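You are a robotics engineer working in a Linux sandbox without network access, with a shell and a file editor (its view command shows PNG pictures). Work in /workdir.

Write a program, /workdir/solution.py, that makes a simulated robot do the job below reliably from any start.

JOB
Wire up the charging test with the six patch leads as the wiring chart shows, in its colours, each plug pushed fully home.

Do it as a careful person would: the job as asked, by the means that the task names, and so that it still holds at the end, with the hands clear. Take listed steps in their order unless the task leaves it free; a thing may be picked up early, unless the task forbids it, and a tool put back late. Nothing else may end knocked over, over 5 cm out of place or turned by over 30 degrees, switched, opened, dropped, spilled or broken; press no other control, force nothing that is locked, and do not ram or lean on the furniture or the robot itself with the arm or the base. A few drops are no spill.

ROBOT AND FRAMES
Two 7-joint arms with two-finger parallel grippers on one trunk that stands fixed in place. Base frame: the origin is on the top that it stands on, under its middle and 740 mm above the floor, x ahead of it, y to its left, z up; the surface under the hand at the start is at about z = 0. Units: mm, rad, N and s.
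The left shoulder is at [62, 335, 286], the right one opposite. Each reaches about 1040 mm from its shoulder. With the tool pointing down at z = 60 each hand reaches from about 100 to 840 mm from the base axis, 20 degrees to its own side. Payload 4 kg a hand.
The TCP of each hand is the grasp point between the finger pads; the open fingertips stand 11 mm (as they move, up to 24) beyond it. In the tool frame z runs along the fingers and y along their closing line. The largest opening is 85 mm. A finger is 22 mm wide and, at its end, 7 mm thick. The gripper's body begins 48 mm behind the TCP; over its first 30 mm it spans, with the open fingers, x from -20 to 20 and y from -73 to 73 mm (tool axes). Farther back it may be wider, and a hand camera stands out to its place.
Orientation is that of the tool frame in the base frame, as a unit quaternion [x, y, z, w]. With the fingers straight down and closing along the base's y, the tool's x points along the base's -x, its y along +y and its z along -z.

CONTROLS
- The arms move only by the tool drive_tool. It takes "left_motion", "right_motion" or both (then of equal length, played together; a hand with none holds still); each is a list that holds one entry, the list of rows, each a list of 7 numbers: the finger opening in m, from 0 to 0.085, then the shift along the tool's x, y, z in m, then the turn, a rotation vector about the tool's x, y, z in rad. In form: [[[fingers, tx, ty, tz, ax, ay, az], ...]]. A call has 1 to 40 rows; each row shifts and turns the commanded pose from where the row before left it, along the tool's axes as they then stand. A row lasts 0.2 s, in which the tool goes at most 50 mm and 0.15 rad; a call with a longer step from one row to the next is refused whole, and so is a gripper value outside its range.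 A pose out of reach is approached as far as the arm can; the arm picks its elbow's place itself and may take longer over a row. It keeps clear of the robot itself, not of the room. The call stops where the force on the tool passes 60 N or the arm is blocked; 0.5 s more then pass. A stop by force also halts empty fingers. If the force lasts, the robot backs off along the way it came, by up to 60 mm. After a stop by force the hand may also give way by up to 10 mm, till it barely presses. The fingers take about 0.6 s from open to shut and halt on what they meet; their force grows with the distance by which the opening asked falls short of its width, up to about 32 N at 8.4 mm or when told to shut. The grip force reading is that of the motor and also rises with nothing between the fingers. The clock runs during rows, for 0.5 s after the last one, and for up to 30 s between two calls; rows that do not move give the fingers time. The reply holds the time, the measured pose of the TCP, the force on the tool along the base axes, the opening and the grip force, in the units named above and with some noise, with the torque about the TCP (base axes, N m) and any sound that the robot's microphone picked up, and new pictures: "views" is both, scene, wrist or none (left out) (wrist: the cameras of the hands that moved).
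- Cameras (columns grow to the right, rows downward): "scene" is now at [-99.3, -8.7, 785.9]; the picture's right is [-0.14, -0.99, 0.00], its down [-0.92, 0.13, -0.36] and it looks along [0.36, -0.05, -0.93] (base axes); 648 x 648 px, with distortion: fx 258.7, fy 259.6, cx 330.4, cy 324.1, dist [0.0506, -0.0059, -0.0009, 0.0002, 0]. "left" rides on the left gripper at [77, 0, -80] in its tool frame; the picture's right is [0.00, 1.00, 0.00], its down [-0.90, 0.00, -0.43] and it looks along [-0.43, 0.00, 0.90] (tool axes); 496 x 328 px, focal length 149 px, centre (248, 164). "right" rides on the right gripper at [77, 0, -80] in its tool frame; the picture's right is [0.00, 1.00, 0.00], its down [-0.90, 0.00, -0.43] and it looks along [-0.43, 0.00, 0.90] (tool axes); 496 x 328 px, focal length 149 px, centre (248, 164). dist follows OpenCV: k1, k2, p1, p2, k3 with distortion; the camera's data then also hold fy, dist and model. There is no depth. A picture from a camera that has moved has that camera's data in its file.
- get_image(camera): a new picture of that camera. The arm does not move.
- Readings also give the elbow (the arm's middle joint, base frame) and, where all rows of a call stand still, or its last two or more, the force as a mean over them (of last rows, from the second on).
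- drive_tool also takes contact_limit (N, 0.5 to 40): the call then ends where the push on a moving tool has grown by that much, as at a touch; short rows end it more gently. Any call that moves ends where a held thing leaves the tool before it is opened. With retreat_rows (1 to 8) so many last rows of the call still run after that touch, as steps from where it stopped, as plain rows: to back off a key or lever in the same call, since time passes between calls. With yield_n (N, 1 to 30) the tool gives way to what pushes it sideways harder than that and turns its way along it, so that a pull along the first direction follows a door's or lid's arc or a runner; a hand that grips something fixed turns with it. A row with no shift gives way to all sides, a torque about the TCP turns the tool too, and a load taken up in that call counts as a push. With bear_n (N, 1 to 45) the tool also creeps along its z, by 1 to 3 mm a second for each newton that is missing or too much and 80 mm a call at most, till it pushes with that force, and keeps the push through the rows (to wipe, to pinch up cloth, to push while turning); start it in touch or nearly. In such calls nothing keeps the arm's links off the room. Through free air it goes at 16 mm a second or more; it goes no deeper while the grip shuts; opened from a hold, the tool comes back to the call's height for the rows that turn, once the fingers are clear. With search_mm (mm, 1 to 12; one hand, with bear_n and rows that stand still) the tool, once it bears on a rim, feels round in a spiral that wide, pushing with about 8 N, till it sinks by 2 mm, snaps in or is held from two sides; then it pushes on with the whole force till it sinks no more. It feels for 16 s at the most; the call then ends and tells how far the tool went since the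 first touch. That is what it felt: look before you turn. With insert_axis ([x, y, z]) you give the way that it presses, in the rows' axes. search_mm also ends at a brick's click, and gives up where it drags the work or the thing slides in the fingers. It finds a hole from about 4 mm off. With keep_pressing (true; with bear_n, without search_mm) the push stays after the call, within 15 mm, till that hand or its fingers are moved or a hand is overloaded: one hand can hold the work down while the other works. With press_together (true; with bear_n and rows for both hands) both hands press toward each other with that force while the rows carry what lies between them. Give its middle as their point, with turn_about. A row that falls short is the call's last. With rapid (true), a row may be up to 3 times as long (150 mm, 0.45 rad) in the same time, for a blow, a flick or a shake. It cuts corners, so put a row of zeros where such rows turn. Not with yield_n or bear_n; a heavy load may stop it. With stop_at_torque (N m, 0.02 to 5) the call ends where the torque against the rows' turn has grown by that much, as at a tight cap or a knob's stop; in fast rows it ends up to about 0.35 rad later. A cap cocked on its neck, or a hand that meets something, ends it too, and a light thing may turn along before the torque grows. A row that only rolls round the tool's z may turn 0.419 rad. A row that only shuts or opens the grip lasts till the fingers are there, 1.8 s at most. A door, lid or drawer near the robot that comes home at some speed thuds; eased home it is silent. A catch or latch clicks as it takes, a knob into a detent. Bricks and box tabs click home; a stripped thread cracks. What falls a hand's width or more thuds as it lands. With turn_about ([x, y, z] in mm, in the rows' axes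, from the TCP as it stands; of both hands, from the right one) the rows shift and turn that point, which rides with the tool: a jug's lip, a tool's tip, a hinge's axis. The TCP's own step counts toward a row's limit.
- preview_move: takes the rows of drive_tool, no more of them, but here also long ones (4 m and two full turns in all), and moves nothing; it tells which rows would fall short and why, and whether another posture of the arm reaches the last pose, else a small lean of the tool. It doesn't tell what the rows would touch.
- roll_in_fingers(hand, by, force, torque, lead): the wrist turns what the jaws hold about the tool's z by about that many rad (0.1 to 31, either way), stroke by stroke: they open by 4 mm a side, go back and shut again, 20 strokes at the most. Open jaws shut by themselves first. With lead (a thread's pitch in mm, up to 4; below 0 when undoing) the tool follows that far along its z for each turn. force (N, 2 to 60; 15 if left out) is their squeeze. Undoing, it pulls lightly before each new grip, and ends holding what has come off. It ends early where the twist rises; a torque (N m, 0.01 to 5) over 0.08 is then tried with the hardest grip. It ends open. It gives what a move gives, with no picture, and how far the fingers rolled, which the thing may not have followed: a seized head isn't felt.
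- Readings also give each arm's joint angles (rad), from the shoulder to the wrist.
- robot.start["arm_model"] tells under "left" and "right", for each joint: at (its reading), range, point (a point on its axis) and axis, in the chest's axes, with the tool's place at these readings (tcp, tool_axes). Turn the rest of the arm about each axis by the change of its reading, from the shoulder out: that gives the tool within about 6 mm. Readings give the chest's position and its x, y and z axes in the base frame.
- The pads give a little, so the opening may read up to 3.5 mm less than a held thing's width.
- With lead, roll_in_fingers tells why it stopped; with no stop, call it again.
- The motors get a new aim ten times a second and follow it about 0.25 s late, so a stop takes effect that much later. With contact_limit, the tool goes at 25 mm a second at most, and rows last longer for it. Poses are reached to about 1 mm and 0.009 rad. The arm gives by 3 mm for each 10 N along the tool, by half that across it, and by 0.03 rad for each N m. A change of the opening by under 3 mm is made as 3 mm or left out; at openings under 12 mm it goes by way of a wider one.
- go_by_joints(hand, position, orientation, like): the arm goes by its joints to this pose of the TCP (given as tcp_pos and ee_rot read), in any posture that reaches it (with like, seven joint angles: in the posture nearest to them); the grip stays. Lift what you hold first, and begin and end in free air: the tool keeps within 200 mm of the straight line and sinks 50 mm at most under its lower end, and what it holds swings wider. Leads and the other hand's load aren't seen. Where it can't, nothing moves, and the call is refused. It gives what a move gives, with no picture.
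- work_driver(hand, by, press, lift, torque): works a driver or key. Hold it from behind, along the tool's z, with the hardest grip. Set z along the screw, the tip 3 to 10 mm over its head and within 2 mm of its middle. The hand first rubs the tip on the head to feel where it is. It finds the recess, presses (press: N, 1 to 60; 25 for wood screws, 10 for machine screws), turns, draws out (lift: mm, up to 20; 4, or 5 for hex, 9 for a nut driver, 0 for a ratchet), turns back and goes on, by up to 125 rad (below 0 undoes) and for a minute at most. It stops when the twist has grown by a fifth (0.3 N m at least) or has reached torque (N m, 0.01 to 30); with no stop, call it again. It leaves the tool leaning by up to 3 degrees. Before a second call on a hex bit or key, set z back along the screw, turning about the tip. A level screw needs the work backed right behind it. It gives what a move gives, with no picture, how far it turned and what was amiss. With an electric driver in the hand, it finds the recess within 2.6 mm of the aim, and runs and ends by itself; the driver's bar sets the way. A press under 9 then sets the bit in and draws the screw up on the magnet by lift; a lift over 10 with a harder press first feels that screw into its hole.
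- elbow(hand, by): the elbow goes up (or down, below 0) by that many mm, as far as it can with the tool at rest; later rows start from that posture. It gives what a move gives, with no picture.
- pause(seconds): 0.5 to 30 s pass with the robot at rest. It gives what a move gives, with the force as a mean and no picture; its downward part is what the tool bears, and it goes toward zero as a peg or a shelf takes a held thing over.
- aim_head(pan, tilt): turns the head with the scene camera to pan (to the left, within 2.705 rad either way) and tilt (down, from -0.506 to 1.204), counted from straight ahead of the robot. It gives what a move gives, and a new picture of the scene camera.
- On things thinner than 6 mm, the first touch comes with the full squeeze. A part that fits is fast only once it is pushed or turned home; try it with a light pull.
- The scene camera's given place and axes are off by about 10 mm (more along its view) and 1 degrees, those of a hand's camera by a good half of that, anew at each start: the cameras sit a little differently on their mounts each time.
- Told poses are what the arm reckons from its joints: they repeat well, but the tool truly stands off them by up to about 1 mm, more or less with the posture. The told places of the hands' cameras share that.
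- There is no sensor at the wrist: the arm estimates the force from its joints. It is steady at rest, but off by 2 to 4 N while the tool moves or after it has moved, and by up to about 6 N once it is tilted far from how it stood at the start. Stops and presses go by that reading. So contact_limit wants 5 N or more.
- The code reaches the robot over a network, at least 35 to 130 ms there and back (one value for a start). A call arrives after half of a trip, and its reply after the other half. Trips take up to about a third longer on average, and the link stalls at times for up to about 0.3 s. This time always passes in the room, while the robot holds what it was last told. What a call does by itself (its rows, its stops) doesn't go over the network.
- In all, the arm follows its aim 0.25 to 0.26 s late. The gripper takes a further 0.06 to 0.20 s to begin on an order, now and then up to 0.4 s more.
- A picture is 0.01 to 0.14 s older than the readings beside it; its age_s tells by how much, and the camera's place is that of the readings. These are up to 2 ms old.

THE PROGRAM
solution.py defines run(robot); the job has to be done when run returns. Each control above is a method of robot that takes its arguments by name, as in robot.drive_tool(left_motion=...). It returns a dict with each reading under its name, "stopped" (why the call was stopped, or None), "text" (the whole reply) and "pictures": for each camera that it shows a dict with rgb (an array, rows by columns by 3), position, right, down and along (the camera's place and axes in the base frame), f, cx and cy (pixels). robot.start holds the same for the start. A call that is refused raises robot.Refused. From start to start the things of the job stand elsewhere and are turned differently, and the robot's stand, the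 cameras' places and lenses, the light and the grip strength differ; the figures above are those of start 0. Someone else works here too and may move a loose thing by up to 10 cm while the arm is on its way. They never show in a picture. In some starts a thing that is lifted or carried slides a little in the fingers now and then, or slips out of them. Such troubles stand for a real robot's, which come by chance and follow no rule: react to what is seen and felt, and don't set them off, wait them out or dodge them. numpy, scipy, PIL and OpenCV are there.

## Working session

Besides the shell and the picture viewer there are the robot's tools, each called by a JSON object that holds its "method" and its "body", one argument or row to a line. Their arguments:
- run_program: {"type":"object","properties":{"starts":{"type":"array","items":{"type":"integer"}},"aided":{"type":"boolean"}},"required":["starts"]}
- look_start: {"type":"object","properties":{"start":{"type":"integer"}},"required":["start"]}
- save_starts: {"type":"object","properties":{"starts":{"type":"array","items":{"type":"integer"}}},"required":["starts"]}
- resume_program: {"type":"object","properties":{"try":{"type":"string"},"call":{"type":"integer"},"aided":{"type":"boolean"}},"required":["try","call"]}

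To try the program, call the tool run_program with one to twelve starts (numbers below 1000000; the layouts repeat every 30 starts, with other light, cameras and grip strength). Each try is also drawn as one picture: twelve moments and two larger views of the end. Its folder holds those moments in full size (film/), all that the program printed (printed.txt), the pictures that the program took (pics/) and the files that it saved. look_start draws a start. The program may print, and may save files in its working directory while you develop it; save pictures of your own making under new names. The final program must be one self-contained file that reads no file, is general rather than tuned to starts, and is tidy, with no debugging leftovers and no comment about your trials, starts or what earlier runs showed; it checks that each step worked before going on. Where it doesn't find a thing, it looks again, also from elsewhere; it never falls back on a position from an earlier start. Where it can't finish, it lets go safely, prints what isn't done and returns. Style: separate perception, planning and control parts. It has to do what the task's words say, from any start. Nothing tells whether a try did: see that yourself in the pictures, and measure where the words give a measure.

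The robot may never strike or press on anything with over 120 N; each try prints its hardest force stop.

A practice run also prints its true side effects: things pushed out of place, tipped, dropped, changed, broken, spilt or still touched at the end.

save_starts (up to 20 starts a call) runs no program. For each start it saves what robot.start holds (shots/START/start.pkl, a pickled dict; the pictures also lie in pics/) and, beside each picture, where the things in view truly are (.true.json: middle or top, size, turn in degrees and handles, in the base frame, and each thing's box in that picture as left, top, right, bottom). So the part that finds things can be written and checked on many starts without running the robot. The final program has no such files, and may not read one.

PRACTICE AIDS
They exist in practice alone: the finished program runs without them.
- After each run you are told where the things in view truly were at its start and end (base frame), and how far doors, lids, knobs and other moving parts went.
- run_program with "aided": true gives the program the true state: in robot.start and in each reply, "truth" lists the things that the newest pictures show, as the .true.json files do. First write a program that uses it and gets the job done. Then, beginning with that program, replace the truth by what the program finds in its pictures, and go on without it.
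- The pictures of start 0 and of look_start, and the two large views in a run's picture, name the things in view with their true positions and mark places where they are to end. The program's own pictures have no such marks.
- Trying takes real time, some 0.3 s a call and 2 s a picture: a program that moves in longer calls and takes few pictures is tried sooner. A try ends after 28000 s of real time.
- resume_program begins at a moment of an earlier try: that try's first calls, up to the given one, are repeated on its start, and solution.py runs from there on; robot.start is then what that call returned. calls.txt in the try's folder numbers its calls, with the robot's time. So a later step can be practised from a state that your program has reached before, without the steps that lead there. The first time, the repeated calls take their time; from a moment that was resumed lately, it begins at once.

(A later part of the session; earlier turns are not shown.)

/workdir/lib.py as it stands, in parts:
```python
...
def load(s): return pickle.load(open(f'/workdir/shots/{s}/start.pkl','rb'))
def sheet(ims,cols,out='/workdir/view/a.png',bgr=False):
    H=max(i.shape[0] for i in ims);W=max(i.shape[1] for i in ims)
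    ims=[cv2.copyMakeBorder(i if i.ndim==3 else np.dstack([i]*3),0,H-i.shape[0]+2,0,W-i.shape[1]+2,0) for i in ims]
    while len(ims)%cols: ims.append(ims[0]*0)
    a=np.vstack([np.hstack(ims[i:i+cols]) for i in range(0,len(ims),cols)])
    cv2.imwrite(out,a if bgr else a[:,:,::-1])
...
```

{"method": "run_program", "body": {
  "starts": [0,3,17]
}}

```text
start 0: the program ran to its end; ended at 797 s after 397 calls; force stops 0; side effects: none; picture: runs/015_start0/film.png
truly, at the start (base frame, mm): red patch lead middle [150.0, 208.0, 3.0]; red banana plug middle [113.0, 125.0, 6.0], turned 8.0 degrees; red banana plug middle [157.0, 117.0, 6.0], turned 156.0 degrees; red patch lead middle [314.0, 248.0, 3.0]; red banana plug middle [258.0, 177.0, 6.0], turned -7.0 degrees; red banana plug middle [298.0, 159.0, 6.0], turned 141.0 degrees; red patch lead middle [329.0, -221.0, 3.0]; red banana plug middle [319.0, -130.0, 6.0], turned 33.0 degrees; red banana plug middle [362.0, -136.0, 6.0], turned 142.0 degrees; black patch lead middle [64.0, -157.0, 2.0]; black banana plug middle [133.0, -4.0, 6.0], turned -25.0 degrees; black banana plug middle [170.0, -27.0, 6.0], turned -26.0 degrees; yellow patch lead middle [326.0, -430.0, 3.0]; yellow banana plug middle [339.0, -340.0, 6.0], turned 134.0 degrees; yellow banana plug middle [380.0, -357.0, 6.0], turned 12.0 degrees; blue patch lead middle [217.0, -407.0, 3.0]
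truly, at the end (base frame, mm): red patch lead middle [318.0, -46.0, 34.0]; red banana plug middle [406.0, -52.0, 50.0], turned -95.0 degrees; red banana plug middle [354.0, -119.0, 11.0], turned -129.0 degrees; red patch lead middle [321.0, 128.0, 39.0]; red banana plug middle [406.0, 81.0, 50.0], turned -90.0 degrees; red banana plug middle [406.0, 171.0, 50.0], turned -97.0 degrees; red patch lead middle [320.0, 8.0, 36.0]; red banana plug middle [406.0, 41.0, 50.0], turned -90.0 degrees; red banana plug middle [406.0, -23.0, 50.0], turned 15.0 degrees; black patch lead middle [282.0, 19.0, 21.0]; black banana plug middle [406.0, 215.0, 50.0], turned -67.0 degrees; black banana plug middle [406.0, -177.0, 50.0], turned 80.0 degrees; yellow patch lead middle [326.0, -430.0, 3.0]; yellow banana plug middle [339.0, -340.0, 6.0], turned 134.0 degrees; yellow banana plug middle [380.0, -357.0, 6.0], turned 12.0 degrees; blue patch lead middle [310.0, -224.0, 24.0]
Trying again: the right hand did not get to [409. 171. 113.]: None.
Trying again: the left hand did not get to [ 410. -213.  112.]: stopped in row 1 (left hand): the arm was blocked (hand on something outside); the commanded pose is now the measured one.
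Trying again: the left hand did not get to [ 410. -177.  113.]: None.
Stopped: no step is open.
Not done: the red plug for bank +.
Not done: the blue plug for voltmeter COM.
Not done: the yellow plug for bank S+.
Not done: the yellow plug for voltmeter V.

start 3: the program ran to its end; ended at 30 s after 5 calls; force stops 0; side effects: none; picture: runs/015_start3/film.png
truly, at the start (base frame, mm): red patch lead middle [69.0, 224.0, 3.0]; red banana plug middle [101.0, 139.0, 6.0], turned 52.0 degrees; red banana plug middle [137.0, 164.0, 6.0], turned -160.0 degrees; red patch lead middle [246.0, 204.0, 3.0]; red banana plug middle [265.0, 115.0, 6.0], turned 43.0 degrees; red banana plug middle [304.0, 134.0, 6.0], turned -169.0 degrees; red patch lead middle [327.0, -201.0, 3.0]; red banana plug middle [260.0, -140.0, 6.0], turned 44.0 degrees; red banana plug middle [296.0, -114.0, 6.0], turned 63.0 degrees; black patch lead middle [78.0, -162.0, 2.0]; black banana plug middle [158.0, -14.0, 6.0], turned -29.0 degrees; black banana plug middle [194.0, -40.0, 6.0], turned -30.0 degrees; yellow patch lead middle [230.0, -406.0, 3.0]; yellow banana plug middle [244.0, -316.0, 6.0], turned 135.0 degrees; yellow banana plug middle [284.0, -333.0, 6.0], turned 25.0 degrees; blue patch lead middle [204.0, -508.0, 3.0]
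truly, at the end (base frame, mm): red patch lead middle [69.0, 224.0, 3.0]; red banana plug middle [101.0, 139.0, 6.0], turned 52.0 degrees; red banana plug middle [137.0, 164.0, 6.0], turned -160.0 degrees; red patch lead middle [246.0, 204.0, 3.0]; red banana plug middle [265.0, 115.0, 6.0], turned 43.0 degrees; red banana plug middle [304.0, 134.0, 6.0], turned -169.0 degrees; red patch lead middle [327.0, -201.0, 3.0]; red banana plug middle [260.0, -140.0, 6.0], turned 44.0 degrees; red banana plug middle [296.0, -114.0, 6.0], turned 63.0 degrees; black patch lead middle [78.0, -162.0, 2.0]; black banana plug middle [158.0, -14.0, 6.0], turned -29.0 degrees; black banana plug middle [194.0, -40.0, 6.0], turned -30.0 degrees; yellow patch lead middle [230.0, -406.0, 3.0]; yellow banana plug middle [244.0, -316.0, 6.0], turned 135.0 degrees; yellow banana plug middle [284.0, -333.0, 6.0], turned 25.0 degrees; blue patch lead middle [204.0, -508.0, 3.0]
Stopped: the right hand has no way to [265.  50. 150.].
Not done: the red plug for charger +.
Not done: the red plug for switch IN.
Not done: the red plug for switch OUT.
Not done: the red plug for ammeter A.
Not done: the red plug for ammeter COM.
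Not done: the red plug for bank +.
Not done: the blue plug for bank S-.
Not done: the blue plug for voltmeter COM.
Not done: the yellow plug for bank S+.
Not done: the yellow plug for voltmeter V.
Not done: the black plug for charger -.
Not done: the black plug for bank -.

start 17: the program ran to its end; ended at 1419 s after 824 calls; force stops 0; side effects: none; picture: runs/015_start17/film.png
truly, at the start (base frame, mm): red patch lead middle [237.0, 413.0, 3.0]; red banana plug middle [204.0, 328.0, 6.0], turned 10.0 degrees; red banana plug middle [247.0, 323.0, 6.0], turned 158.0 degrees; red patch lead middle [324.0, 349.0, 3.0]; red banana plug middle [293.0, 264.0, 6.0], turned 11.0 degrees; red banana plug middle [336.0, 259.0, 6.0], turned 160.0 degrees; red patch lead middle [352.0, -38.0, 4.0]; red banana plug middle [308.0, 41.0, 6.0], turned -164.0 degrees; red banana plug middle [343.0, 51.0, 6.0], turned -163.0 degrees; black patch lead middle [284.0, 61.0, 2.0]; black banana plug middle [191.0, 200.0, 6.0], turned 36.0 degrees; black banana plug middle [231.0, 221.0, 6.0], turned 36.0 degrees; yellow patch lead middle [380.0, -234.0, 3.0]; yellow banana plug middle [352.0, -147.0, 6.0], turned 161.0 degrees; yellow banana plug middle [396.0, -144.0, 6.0], turned 42.0 degrees; blue patch lead middle [197.0, -371.0, 3.0]
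truly, at the end (base frame, mm): red patch lead middle [363.0, 85.0, 29.0]; red banana plug middle [406.0, 141.0, 50.0], turned -109.0 degrees; red banana plug middle [406.0, 77.0, 50.0], turned 90.0 degrees; red patch lead middle [369.0, 258.0, 56.0]; red banana plug middle [406.0, 181.0, 50.0], turned -94.0 degrees; red banana plug middle [406.0, 271.0, 50.0], turned 91.0 degrees; red patch lead middle [321.0, 0.0, 35.0]; red banana plug middle [406.0, 48.0, 50.0], turned -90.0 degrees; red banana plug middle [406.0, -41.0, 50.0], turned 89.0 degrees; black patch lead middle [366.0, 142.0, 27.0]; black banana plug middle [406.0, 315.0, 50.0], turned -93.0 degrees; black banana plug middle [406.0, -77.0, 50.0], turned 88.0 degrees; yellow patch lead middle [380.0, -234.0, 3.0]; yellow banana plug middle [352.0, -147.0, 6.0], turned 161.0 degrees; yellow banana plug middle [396.0, -144.0, 6.0], turned 42.0 degrees; blue patch lead middle [323.0, -174.0, 38.0]
Trying again: the pin did not find the socket.
Trying again: the right hand did not get to [409. 271. 112.]: None.
Trying again: the red plug is no longer where it was.
Trying again: the right hand holds no plug (opening 2.5 mm).
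Trying again: the plug did not go home.
Trying again: the plug did not go home.
Trying again: the black plug is no longer where it was.
Trying again: the black plug is no longer where it was.
Trying again: the black plug is no longer where it was.
Trying again: the pin did not find the socket.
Stopped: no step is open.
Not done: the yellow plug for bank S+.
Not done: the yellow plug for voltmeter V.
```

```bash
cd /workdir && cat runs/015_start0/notes.txt | cut -c1-260; echo; cat runs/015_start3/notes.txt | cut -c1-400
```

```text
[46 108] PLAN 1 6.3s red:57,120,-114+39,161,-114 red:351,55,82+345,100,82 red:91,304,-100+100,263,-102 yel:557,80,68+574,39,68 blu:533,208,110+546,248,108 bla:240,247,58+217,285,62
[46 108]    Insert 1.3 red(57,120,-114) right/0/22 -> charger +
[56 142]    held [-5.18 -0.   24.09] 12.0 dz 0.2
[63 152]    probe [0 0] 3 3.24 [-0.2  0.3] [ 0.4  1.7 -0.8]
[64 154]    probe [0 0] 6 5.4 [0.02 0.42] [-1.3  2.2  0. ]
[66 157]    push 12 0.0 0.0 13.09 [-0.02 -0.13] False 12.0
[68 161]    push 24 0.0 0.0 15.25 [ 0.06 -0.09] False 12.0
[70 166]    push 40 0.0 0.0 24.62 [-0.28 -0.78] True 12.0
[74 171] TROUBLE the right hand did not get to [409. 171. 113.]: None
[78 175] TROUBLE the right hand did not get to [369. 175. 160.]: None
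[82 179] PLAN 2 4.4s red:98,261,-100+91,305,-98 red:351,55,82+345,100,82 red:144,167,-94 yel:557,80,68+574,39,68 blu:533,208,110+546,248,108 bla:219,284,60+243,246,56
[82 179]    Insert -20.3 red(144,167,-94) right/0/22 -> switch IN
[89 196]    held [-4.17 -0.   23.67] 11.6 dz 0.2
[96 206]    probe [0 0] 3 2.59 [0.11 0.25] [-0.4  2.6 -0.2]
[97 207]    probe [0 0] 6 5.03 [-0.23  0.43] [-2.4  1.5  2.3]
[99 211]    push 12 0.0 0.0 12.95 [-0.12 -0.24] False 11.6
[101 215]    push 24 0.0 0.0 18.58 [-0.05 -0.69] True 11.6
[105 219] PLAN 3 4.3s red:351,55,82+345,100,82 red:96,263,-100+90,308,-104 yel:557,80,68+574,39,68 blu:533,208,110+546,248,108 bla:243,248,58+218,286,60
[105 219]    Lay 3.1 red(345,100,82) left/0/12 -> red(162,85,0) red(218,85,0)
[115 252]    held [-1.14 -0.   20.43] 12.0 dz 0.5
[130 277] PLAN 4 4.0s red:260,143,-48+162,83,-8 red:96,263,-100+88,306,-100 yel:557,80,68+574,39,68 blu:533,208,110+546,248,108 bla:218,285,58+244,248,58
[130 277]    Insert 0.2 red(260,143,-48) right/0/22 -> ammeter A
[141 309]    held [-4.72 -0.   23.92] 12.0 dz 0.4
[148 318]    probe [0 0] 3 2.67 [-0.19 -0.05] [ 0.3  0.6 -0.8]
[149 320]    probe [0 0] 6 5.57 [0.04 0.05] [-2.8  1.5 -0.3]
[151 323]    push 12 0.0 0.0 13.87 [ 0.17 -0.55] False 12.0
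[153 327]    push 24 0.0 0.0 20.99 [ 0.1  -1.72] True 12.0
[160 334] PLAN 5 3.6s red:96,263,-100+88,307,-104 red:151,67,38 yel:557,80,68+574,39,68 blu:533,208,110+546,248,108 bla:220,286,58+243,247,60
[160 334]    Insert -20.6 red(151,67,38) right/0/22 -> switch OUT
[168 363]    held [-4.53 -0.   23.82] 12.0 dz 0.5
[175 371]    probe [0 0] 3 -0.39 [-0.16 -0.12] [-5.8 -0.9  1.8]
[178 375]    probe [0.  1.9] 3 3.53 [-0.03  1.84] [-0.1  0.8 -0.8]
[179 376]    probe [0.  1.9] 6 5.25 [-0.01  1.57] [-2.9  0.4 -1.1]
[181 380]    push 12 0.0 0.0 17.56 [ 0.05 -0.5 ] True 12.0
[185 384] PLAN 6 3.6s red:96,263,-100+88,307,-104 yel:557,80,68+574,39,68 blu:533,208,110+546,248,108 bla:220,286,58+243,247,60
[185 384]    Lay 3.8 red(96,263,-100) right/0/0 -> red(319,85,0) red(375,85,0)
[193 402]    held [-3.23  0.   18.02] 12.0 dz 0.4
[207 427] PLAN 7 3.7s red:318,86,2+261,213,126 yel:557,80,68+574,39,68 blu:537,209,110+546,248,108 bla:220,286,58+243,247,60
[207 427]    Insert -0.1 red(261,213,126) left/0/22 -> ammeter COM
[217 461]    held [-4.73 -0.   23.9 ] 12.0 dz 0.5
[224 472]    probe [0 0] 3 3.06 [-0.23  0.52] [-0.7  2.   1.1]
[225 473]    probe [0 0] 6 4.48 [0.03 0.35] [-3.7  2.   0.7]
[227 477]    push 12 0.0 0.0 16.93 [ 0.42 -0.23] True 12.0
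[233 484] PLAN 8 2.2s red:335,62,-64 yel:557,80,68+574,39,68 blu:536,208,112+548,248,110 bla:243,246,56+220,285,54
[233 484]    Lay 11.9 blue(536,208,112) left/0/-12 -> blue(389,157,-25) blue(339,133,-25)
[241 501]    held [-4.65  0.   19.22] 12.0 dz 0.5
[257 532] PLAN 9 2.0s red:335,61,-70 yel:556,76,62+571,36,64 blu:360,147,-30+391,155,-22 bla:221,285,54+245,246,54
[257 532]    Insert 7.2 blue(360,147,-30) left/0/22 -> bank S-
[264 548]    held [-4.53  0.   23.83] 12.0 dz 0.5
[271 556]    probe [0 0] 3 3.0 [ 0.44 -0.4 ] [-0.7 -0.7  1.7]
[272 558]    probe [0 0] 6 4.46 [0.21 0.12] [-3.4  0.6  2.5]
[274 561]    push 12 0.0 0.0 12.05 [ 0.26 -0.32] False 12.0
[276 565]    push 24 0.0 0.0 13.49 [ 0.28 -0.64] False 12.0
[278 570]    push 40 0.0 0.0 23.98 [ 0.3  -3.58] True 12.0
[282 575]    STOP stopped in row 1 (left hand): the arm was blocked (hand on something outside); the commanded pose is now the measured one
[282 575] TROUBLE the left hand did not get to [ 410. -213.  112.]: stopped in row 1 (left hand): the arm was blocked (hand on something outside); the commanded pose is now the measured one
[288 582] PLAN 10 1.3s red:334,61,-68 yel:555,76,66+571,36,64 blu:460,29,10 bla:242,246,56+218,284,56
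[288 582]    Insert 50.6 black(242,246,56) left/0/22 -> bank -
[295 595]    held [-4.64  0.   23.87] 12.0 dz 0.5
[302 606]    probe [0 0] 3 2.78 [-0.39  0.52] [-0.9 -1.3  0.7]
[303 607]    probe [0 0] 6 4.97 [-0.04  0.51] [-2.5  0.8  0.2]
[305 611]    push 12 0.0 0.0 13.14 [0.26 0.64] False 12.0
[307 614]    push 24 0.0 0.0 14.38 [-0.23 -0.7 ] False 12.0
[309 620]    push 40 0.0 0.0 23.95 [ 0.07 -2.97] True 12.0
[313 624] TROUBLE the left hand did not get to [ 410. -177.  113.]: None
[315 626]    STOP stopped in row 1 (left hand): the arm was blocked (hand on something outside); the commanded pose is now the measured one
[321 633] PLAN 11 1.2s red:336,60,-62 yel:555,76,66+571,36,64 blu:461,32,8 bla:217,285,64
[321 633]    Lay 24.9 black(217,285,64) right/0/-24 -> black(16,145,0) None
[331 665]    held [-5.38 -0.   19.93] 12.0 dz 0.4
[344 685] PLAN 12 0.8s red:334,61,-68 yel:555,76,66+571,36,64 blu:461,31,8 bla:13,141,54
[344 685]    Insert 19.0 black(13,141,54) right/0/22 -> charger -
[351 698]    held [-3.96 -0.   23.59] 12.0 dz 0.3
[358 707]    probe [0 0] 3 2.41 [ 0.28 -0.75] [ 0.6  1.2 -0.5]
[359 708]    probe [0 0] 6 5.91 [ 0.06 -0.45] [ 0.1  0.7 -0.6]
[361 712]    push 12 0.0 0.0 16.03 [-0.05 -0.61] False 12.0
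[363 715]    push 24 0.0 0.0 21.62 [-0.24 -1.94] True 12.0
[369 724] PLAN 13 0.7s red:334,61,-70 yel:556,76,62+571,36,64 blu:461,31,8
[383 760] PLAN 14 0.7s red:334,62,-66 yel:556,80,68+573,39,68 blu:461,27,4
[395 794] PLAN 15 0.7s red:331,62,-68 yel:556,79,66+568,36,66 blu:459,26,8
[395 794] TROUBLE no step is open
[397 797] END 8

[4 29] TROUBLE the right hand has no way to [265.  50. 150.]
[5 30] END 0
```

View /workdir/runs/015_start0/film.png

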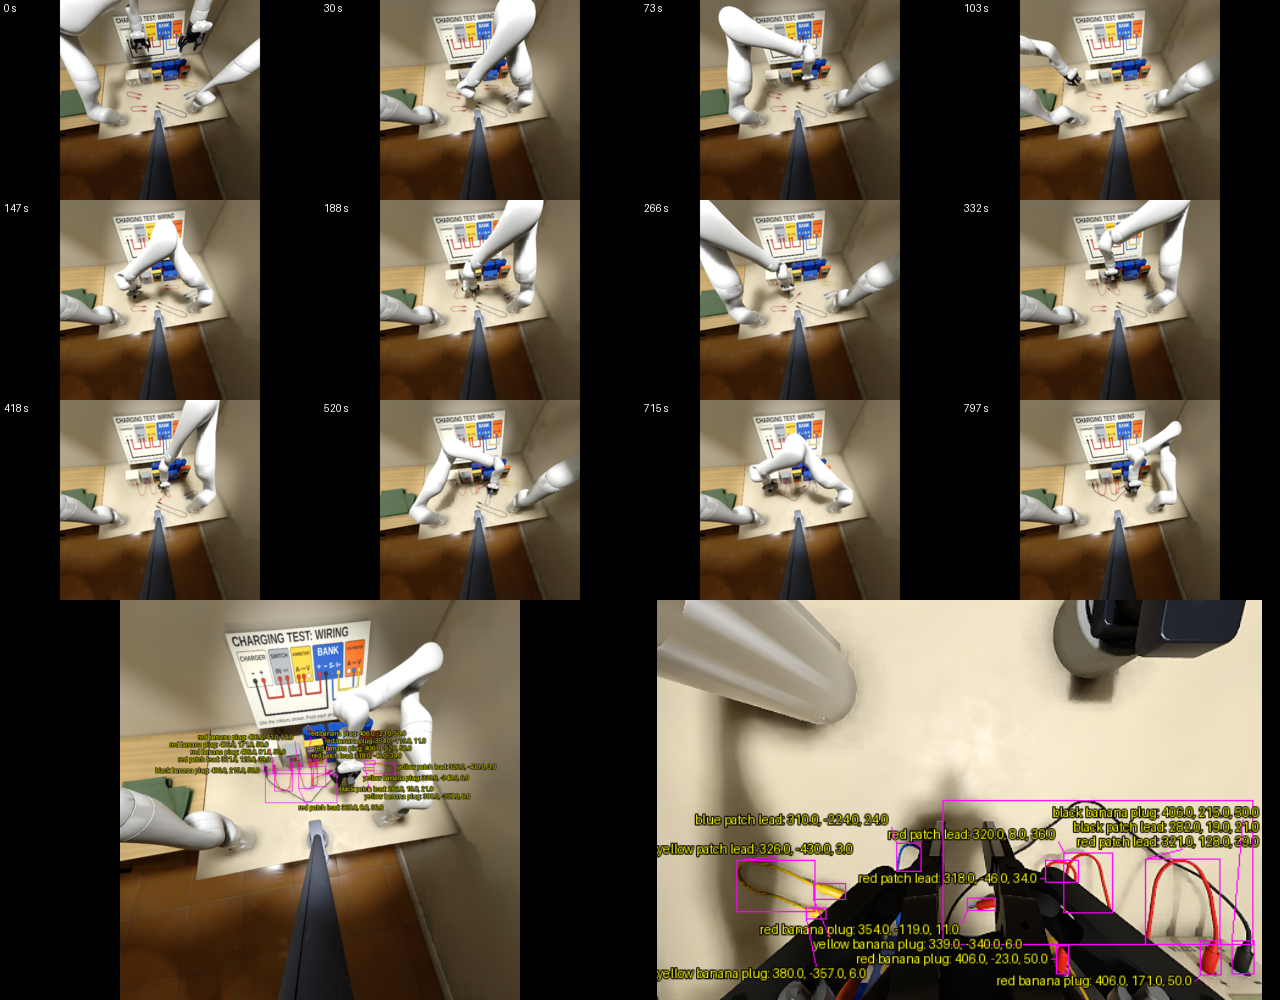

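```bash
cd /workdir && cat runs/015_start17/notes.txt | grep -v probe | cut -c1-230; cat > maps.py <<'E'
import sys,glob,cv2,numpy as np
d=sys.argv[1]; ns=[int(x) for x in sys.argv[2:]]
fs=sorted(glob.glob(f'runs/{d}/map*.png'))
if ns: fs=[f'runs/{d}/map%02d.png'%n for n in ns]
ims=[]
for f in fs:
    im=cv2.imread(f)[50:480,90:1000].copy(); cv2.putText(im,f[-9:-4],(5,18),0,.6,(0,255,0),1); ims.append(cv2.copyMakeBorder(im,0,2,0,2,0,value=(90,90,90)))
c=2 if len(ims)>2 else 1
while len(ims)%c: ims.append(ims[0]*0)
a=np.vstack([np.hstack(ims[i:i+c]) for i in range(0,len(ims),c)])
if a.shape[1]>1600: a=cv2.resize(a,None,fx=1600/a.shape[1],fy=1600/a.shape[1],interpolation=cv2.INTER_AREA)
cv2.imwrite('view/a.png',a)
E
python3 maps.py 015_start0 1 3 4 5 7 8 9 10
```

```text
[45 102] TROUBLE the left hand has no way to [ 196. -353.  143.]
[46 102]    PREVIEW left hand would fall short: row 8 (row 8: the arm would meet the robot's body; short by 32.0 mm and 0.244 rad; another posture of the arm reaches the last pose)
[46 102] TROUBLE the left hand has no way to [ 168. -296.  243.]
[46 102] TROUBLE the left hand has no way to [ 205. -348.  193.]
[46 102] PLAN 1 7.5s red:55,82,-96+52,126,-96 red:-8,173,-100+-15,214,-100 red:271,110,106+267,74,110 yel:463,65,92+482,20,-78 blu:606,182,78+599,223,78 bla:116,228,114+91,191,120
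[46 102]    Lay 4.1 red(52,126,-96) right/0/-12 -> red(136,100,-0) red(80,100,-0)
[56 144]    held [-4.43  0.   19.26] 12.0 dz 0.2
[70 167] TROUBLE the right hand has no way to [ 164. -405.  260.]
[70 167] TROUBLE the right hand has no way to [ 118. -413.  283.]
[70 167] TROUBLE the right hand has no way to [  75. -457.  260.]
[70 167] TROUBLE the right hand has no way to [ -21. -405.  243.]
[70 167] PLAN 2 7.3s red:48,142,36+138,98,6 red:268,73,108+279,108,108 red:-11,172,-102+-18,217,-104 yel:463,65,92+482,20,-78 blu:606,182,78+599,223,78 bla:97,185,114+126,221,120
[70 167]    Insert 0.9 red(48,142,36) right/0/22 -> charger +
[77 186]    held [-3.7  -0.   23.52] 12.0 dz 0.3
[140 260] TROUBLE the pin did not find the socket
[148 273] TROUBLE the right hand has no way to [ 164. -405.  260.]
[148 273] TROUBLE the right hand has no way to [ 118. -413.  283.]
[148 273] TROUBLE the right hand has no way to [  76. -457.  260.]
[148 273] TROUBLE the right hand has no way to [ -21. -406.  243.]
[148 273] PLAN 3 4.7s red:133,90,-32+47,67,-6 red:268,73,108+279,108,108 yel:463,65,92+482,20,-78 blu:606,182,78+599,223,78 bla:96,187,116+116,225,114
[148 273]    Insert 3.7 red(133,90,-32) right/0/22 -> switch IN
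[155 289]    held [-5.02 -0.   24.05] 12.0 dz 0.2
[165 303]    push 12 0.0 0.0 18.33 [-0.72  0.02] True 12.0
[171 310] TROUBLE the right hand has no way to [ 164. -405.  260.]
[171 310] TROUBLE the right hand has no way to [ 118. -413.  283.]
[171 310] TROUBLE the right hand has no way to [  75. -457.  260.]
[171 310] TROUBLE the right hand has no way to [ -21. -405.  243.]
[171 310] PLAN 4 3.6s red:277,109,108+268,74,108 red:-12,172,-100+-28,213,84 red:47,59,36 yel:463,65,92+482,20,-78 blu:606,182,78+599,223,78 bla:116,226,116+96,189,118
[171 310]    Insert -20.3 red(47,59,36) right/0/22 -> charger +
[179 334]    held [-5.44  0.   24.12] 11.6 dz 0.4
[189 347]    push 12 0.0 0.0 12.65 [-0.83  0.33] False 11.6
[191 351]    push 24 0.0 0.0 14.61 [-0.43 -0.56] False 11.6
[193 356]    push 40 0.0 0.0 24.32 [-1.06 -1.67] True 12.0
[197 361] TROUBLE the right hand did not get to [409. 271. 112.]: None
[199 363]    STOP stopped in row 1 (right hand): the arm was blocked (hand on something outside); the commanded pose is now the measured one
[201 365] TROUBLE the right hand has no way to [ 164. -405.  260.]
[201 365] TROUBLE the right hand has no way to [ 118. -413.  283.]
[201 365] TROUBLE the right hand has no way to [  76. -457.  260.]
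[201 365] TROUBLE the right hand has no way to [ -21. -407.  243.]
[201 365] PLAN 5 4.7s red:277,109,108+269,75,110 red:-11,171,-98+-28,213,84 yel:463,65,92+482,20,-78 blu:606,182,78+599,223,78 bla:95,190,118+116,226,116
[201 365]    Lay 11.6 red(277,109,108) right/0/0 -> red(354,157,25) red(404,133,25)
[211 390]    held [-2.55 -0.   21.1 ] 11.6 dz 4.1
[228 420] TROUBLE the right hand has no way to [ 164. -410.  260.]
[228 420] TROUBLE the right hand has no way to [ 118. -414.  283.]
[228 420] TROUBLE the right hand has no way to [  71. -454.  260.]
[228 420] TROUBLE the right hand has no way to [ -21. -395.  243.]
[228 420] PLAN 6 3.4s red:449,141,-8+351,158,22 red:-11,171,-98+-28,213,84 yel:465,65,92+460,21,98 blu:598,223,78+606,182,78 bla:95,190,118+116,226,116
[228 420]    Lay 5.6 red(-28,213,84) right/1/-36 -> red(181,82,25) red(231,58,25)
[231 430] TROUBLE the red plug is no longer where it was
[236 436] TROUBLE the right hand has no way to [  70. -453.  260.]
[236 436] TROUBLE the right hand has no way to [ 104. -405.  233.]
[236 436] TROUBLE the right hand has no way to [ 164. -411.  260.]
[236 436] TROUBLE the right hand has no way to [ 117. -414.  283.]
[236 436] PLAN 7 3.5s red:-9,171,-98+-14,215,-98 red:449,141,-8+351,158,22 yel:465,65,92+460,21,98 blu:598,223,78+606,182,78 bla:116,227,114+94,192,120
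[236 436]    Insert 5.9 red(449,141,-8) left/0/22 -> bank +
[246 467]    held [-4.64  0.   23.84] 12.0 dz 0.4
[273 500]    push 12 0.0 0.0 11.72 [-0.66 -0.23] False 11.6
[275 503]    push 24 0.0 0.0 13.0 [-0.55 -0.68] False 11.6
[277 509]    push 40 0.0 0.0 24.19 [-0.38 -2.21] True 12.0
[285 521] PLAN 8 2.0s red:-9,171,-98+-14,215,-98 red:308,110,16 yel:462,67,96+459,21,94 blu:597,226,80+607,182,78 bla:98,187,114+237,127,126
[285 521]    Insert -17.8 red(308,110,16) left/0/22 -> ammeter COM
[293 536]    held [-4.94  0.   23.93] 12.0 dz 0.4
[303 548]    push 12 0.0 0.0 17.38 [-0.24  0.  ] True 12.0
[307 553] PLAN 9 1.7s red:-9,171,-98+-14,215,-98 yel:465,64,90+461,20,94 blu:597,226,80+607,182,78 bla:115,226,116+194,135,-60
[307 553]    Lay 11.3 red(-14,215,-98) right/0/-12 -> red(202,85,-0) red(146,85,-0)
[317 582]    held [-4.54 -0.   19.24] 12.0 dz 0.4
[333 609] PLAN 10 2.0s red:96,153,56+203,84,6 yel:465,64,90+461,20,94 blu:597,226,80+607,182,78 bla:114,228,120+92,191,118
[333 609]    Insert 4.2 red(203,84,6) right/0/22 -> switch OUT
[340 625]    held [-3.96 -0.   23.55] 12.0 dz 0.4
[350 638]    push 12 0.0 0.0 17.94 [-0.76  0.  ] True 12.0
[356 645] PLAN 11 1.6s red:75,143,80 yel:465,64,90+461,20,94 blu:597,226,80+607,182,78 bla:109,231,124+91,194,118
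[356 645]    Lay -16.1 red(75,143,80) right/1/-24 -> red(158,85,-0) None
[364 661] TROUBLE the right hand holds no plug (opening 2.5 mm)
[372 675] PLAN 12 1.5s red:36,134,82 yel:465,64,90+461,20,94 blu:597,226,80+607,182,78 bla:93,192,116+115,227,118
[372 675]    Insert -19.7 red(36,134,82) right/0/22 -> ammeter A
[380 701]    held [-5.33  0.   24.1 ] 12.0 dz 0.5
[391 723]    push 12 0.0 0.0 14.85 [-0.65 -0.3 ] False 12.0
[393 726]    push 24 0.0 0.0 18.05 [-0.82 -0.83] True 12.0
[397 731] PLAN 13 1.5s yel:465,64,90+461,20,94 blu:597,226,80+607,182,78 bla:95,191,120+115,227,118
[397 731]    Lay 13.3 blue(607,182,78) left/0/-12 -> blue(520,120,-0) blue(464,120,-0)
[408 761]    held [-4.82  0.   19.18] 12.0 dz 0.3
[422 784] PLAN 14 1.0s yel:461,20,94+460,65,94 blu:521,117,2+453,140,20 bla:95,191,120+115,227,118
[422 784]    Insert 8.6 blue(453,140,20) left/0/22 -> bank S-
[429 795]    held [-4.88  0.   23.93] 12.0 dz 0.3
[439 808]    push 12 0.0 0.0 13.89 [-0.43 -0.49] False 12.0
[441 812]    push 24 0.0 0.0 18.98 [-0.29 -0.3 ] True 12.0
[447 818] PLAN 15 0.6s yel:462,65,92+457,21,94 blu:527,104,-60 bla:95,191,120+115,227,118
[447 818]    Insert -21.4 blue(527,104,-60) left/0/22 -> voltmeter COM
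[455 831]    held [-5.14 -0.   24.05] 12.0 dz 0.2
[468 849]    push 12 0.0 0.0 16.82 [-0.48  0.85] True 12.0
[473 854] PLAN 16 0.6s yel:461,65,92+458,21,92 bla:95,191,120+115,227,118
[473 854]    Insert 40.0 black(95,191,120) left/0/22 -> bank -
[481 870]    held [-5.41  0.   24.22] 12.0 dz 0.4
[491 885]    push 12 0.0 0.0 12.8 [-0.25 -0.1 ] False 12.0
[493 889]    push 24 0.0 0.0 18.93 [-0.24 -0.96] True 12.0
[499 896] PLAN 17 0.6s yel:470,22,98+474,64,92 bla:157,220,120
[499 896]    Insert 19.7 black(157,220,120) right/0/22 -> charger -
[510 928]    held [-4.58 -0.   23.84] 12.0 dz 0.4
[521 949]    push 12 0.0 0.0 16.66 [-0.6   0.05] False 12.0
[523 953]    push 24 0.0 0.0 18.72 [-0.68 -0.23] False 12.0
[525 957]    push 40 0.0 0.0 20.19 [-1.   -1.39] False 12.0
[526 961] TROUBLE the plug did not go home
[536 980] PLAN 18 0.7s yel:464,65,96+462,21,92 bla:69,144,-84
[536 980]    Lay 25.9 black(69,144,-84) right/0/0 -> black(160,85,-0) None
[546 995]    held [-3.14 -0.   21.5 ] 12.0 dz 4.5
[560 1013] PLAN 19 0.6s yel:471,64,92+462,21,92 bla:154,89,8
[560 1013]    Insert 19.0 black(154,89,8) right/0/22 -> charger -
[567 1024]    held [-4.08 -0.   23.55] 12.0 dz 0.3
[577 1038]    push 12 0.0 0.0 12.81 [-1.03 -0.23] False 12.0
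[579 1042]    push 24 0.0 0.0 14.11 [-0.94 -0.13] False 12.0
[581 1047]    push 40 0.0 0.0 16.35 [-1.02 -2.2 ] False 12.0
[582 1050] TROUBLE the plug did not go home
[590 1066] PLAN 20 0.7s yel:462,65,92+459,21,92 bla:-6,89,170
[590 1066]    Lay 26.6 black(-6,89,170) right/0/-24 -> black(144,145,-0) None
[592 1073] TROUBLE the black plug is no longer where it was
[599 1084] PLAN 21 0.7s yel:463,66,94+463,21,94 bla:5,91,140
[599 1084]    Lay 25.5 black(5,91,140) right/1/0 -> black(32,120,25) None
[601 1088] TROUBLE the black plug is no longer where it was
[606 1094] PLAN 22 0.6s yel:463,66,96+464,21,92 bla:13,79,-38
[606 1094]    Lay 23.8 black(13,79,-38) right/0/0 -> black(128,100,-0) None
[613 1108]    held [-2.47 -0.   18.  ] 11.6 dz 0.3
[627 1125] PLAN 23 0.7s yel:462,66,94+459,22,94 bla:96,115,-22
[627 1125]    Lay 25.7 black(96,115,-22) right/0/12 -> black(16,85,-0) None
[637 1140]    held [-1.45  0.   23.45] 12.0 dz 3.8
[651 1157] PLAN 24 0.7s yel:463,66,96+463,21,92 bla:-18,37,66
[662 1185] PLAN 25 0.6s yel:465,65,94+462,20,92 bla:30,120,98
[662 1185]    Insert 19.0 black(30,120,98) right/0/22 -> charger -
[665 1196] TROUBLE the black plug is no longer where it was
[672 1204] PLAN 26 0.7s yel:460,21,92+465,65,96 bla:44,118,-80
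[672 1204]    Lay 22.6 black(44,118,-80) right/0/0 -> black(144,100,-0) None
[679 1220]    held [-3.41 -0.   18.01] 12.0 dz 0.5
[688 1233] PLAN 27 0.6s yel:460,21,92+465,65,96 bla:83,117,-42
[688 1233]    Insert 19.2 black(83,117,-42) right/0/22 -> charger -
[695 1244]    held [-4.43 -0.   23.75] 12.0 dz 0.3
[759 1318] TROUBLE the pin did not find the socket
[769 1336] PLAN 28 0.8s yel:465,65,92+461,21,92 bla:18,80,-68
[769 1336]    Lay 23.5 black(18,80,-68) right/0/0 -> black(48,100,-0) None
[776 1350]    held [-2.84  0.   18.  ] 11.6 dz 0.4
[787 1365] PLAN 29 0.7s yel:465,65,94+460,23,98 bla:53,103,-12
[787 1365]    Insert 19.4 black(53,103,-12) right/0/22 -> charger -
[794 1377]    held [-4.65 -0.   23.85] 12.0 dz 0.3
[804 1389]    push 12 0.0 0.0 12.91 [-0.92  0.04] False 11.6
[806 1393]    push 24 0.0 0.0 17.35 [-0.9 -0.2] True 12.0
[812 1402] PLAN 30 0.6s yel:462,65,94+460,20,94
[822 1415] TROUBLE the right hand has no way to [  75. -457.  260.]
[822 1415] TROUBLE the right hand has no way to [ 164. -405.  260.]
[822 1415] TROUBLE the right hand has no way to [ 118. -413.  283.]
[822 1415] TROUBLE the right hand has no way to [ -21. -405.  243.]
[822 1415] PLAN 31 0.7s yel:462,21,92+466,65,94
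[822 1415] TROUBLE no step is open
[824 1419] END 10
```

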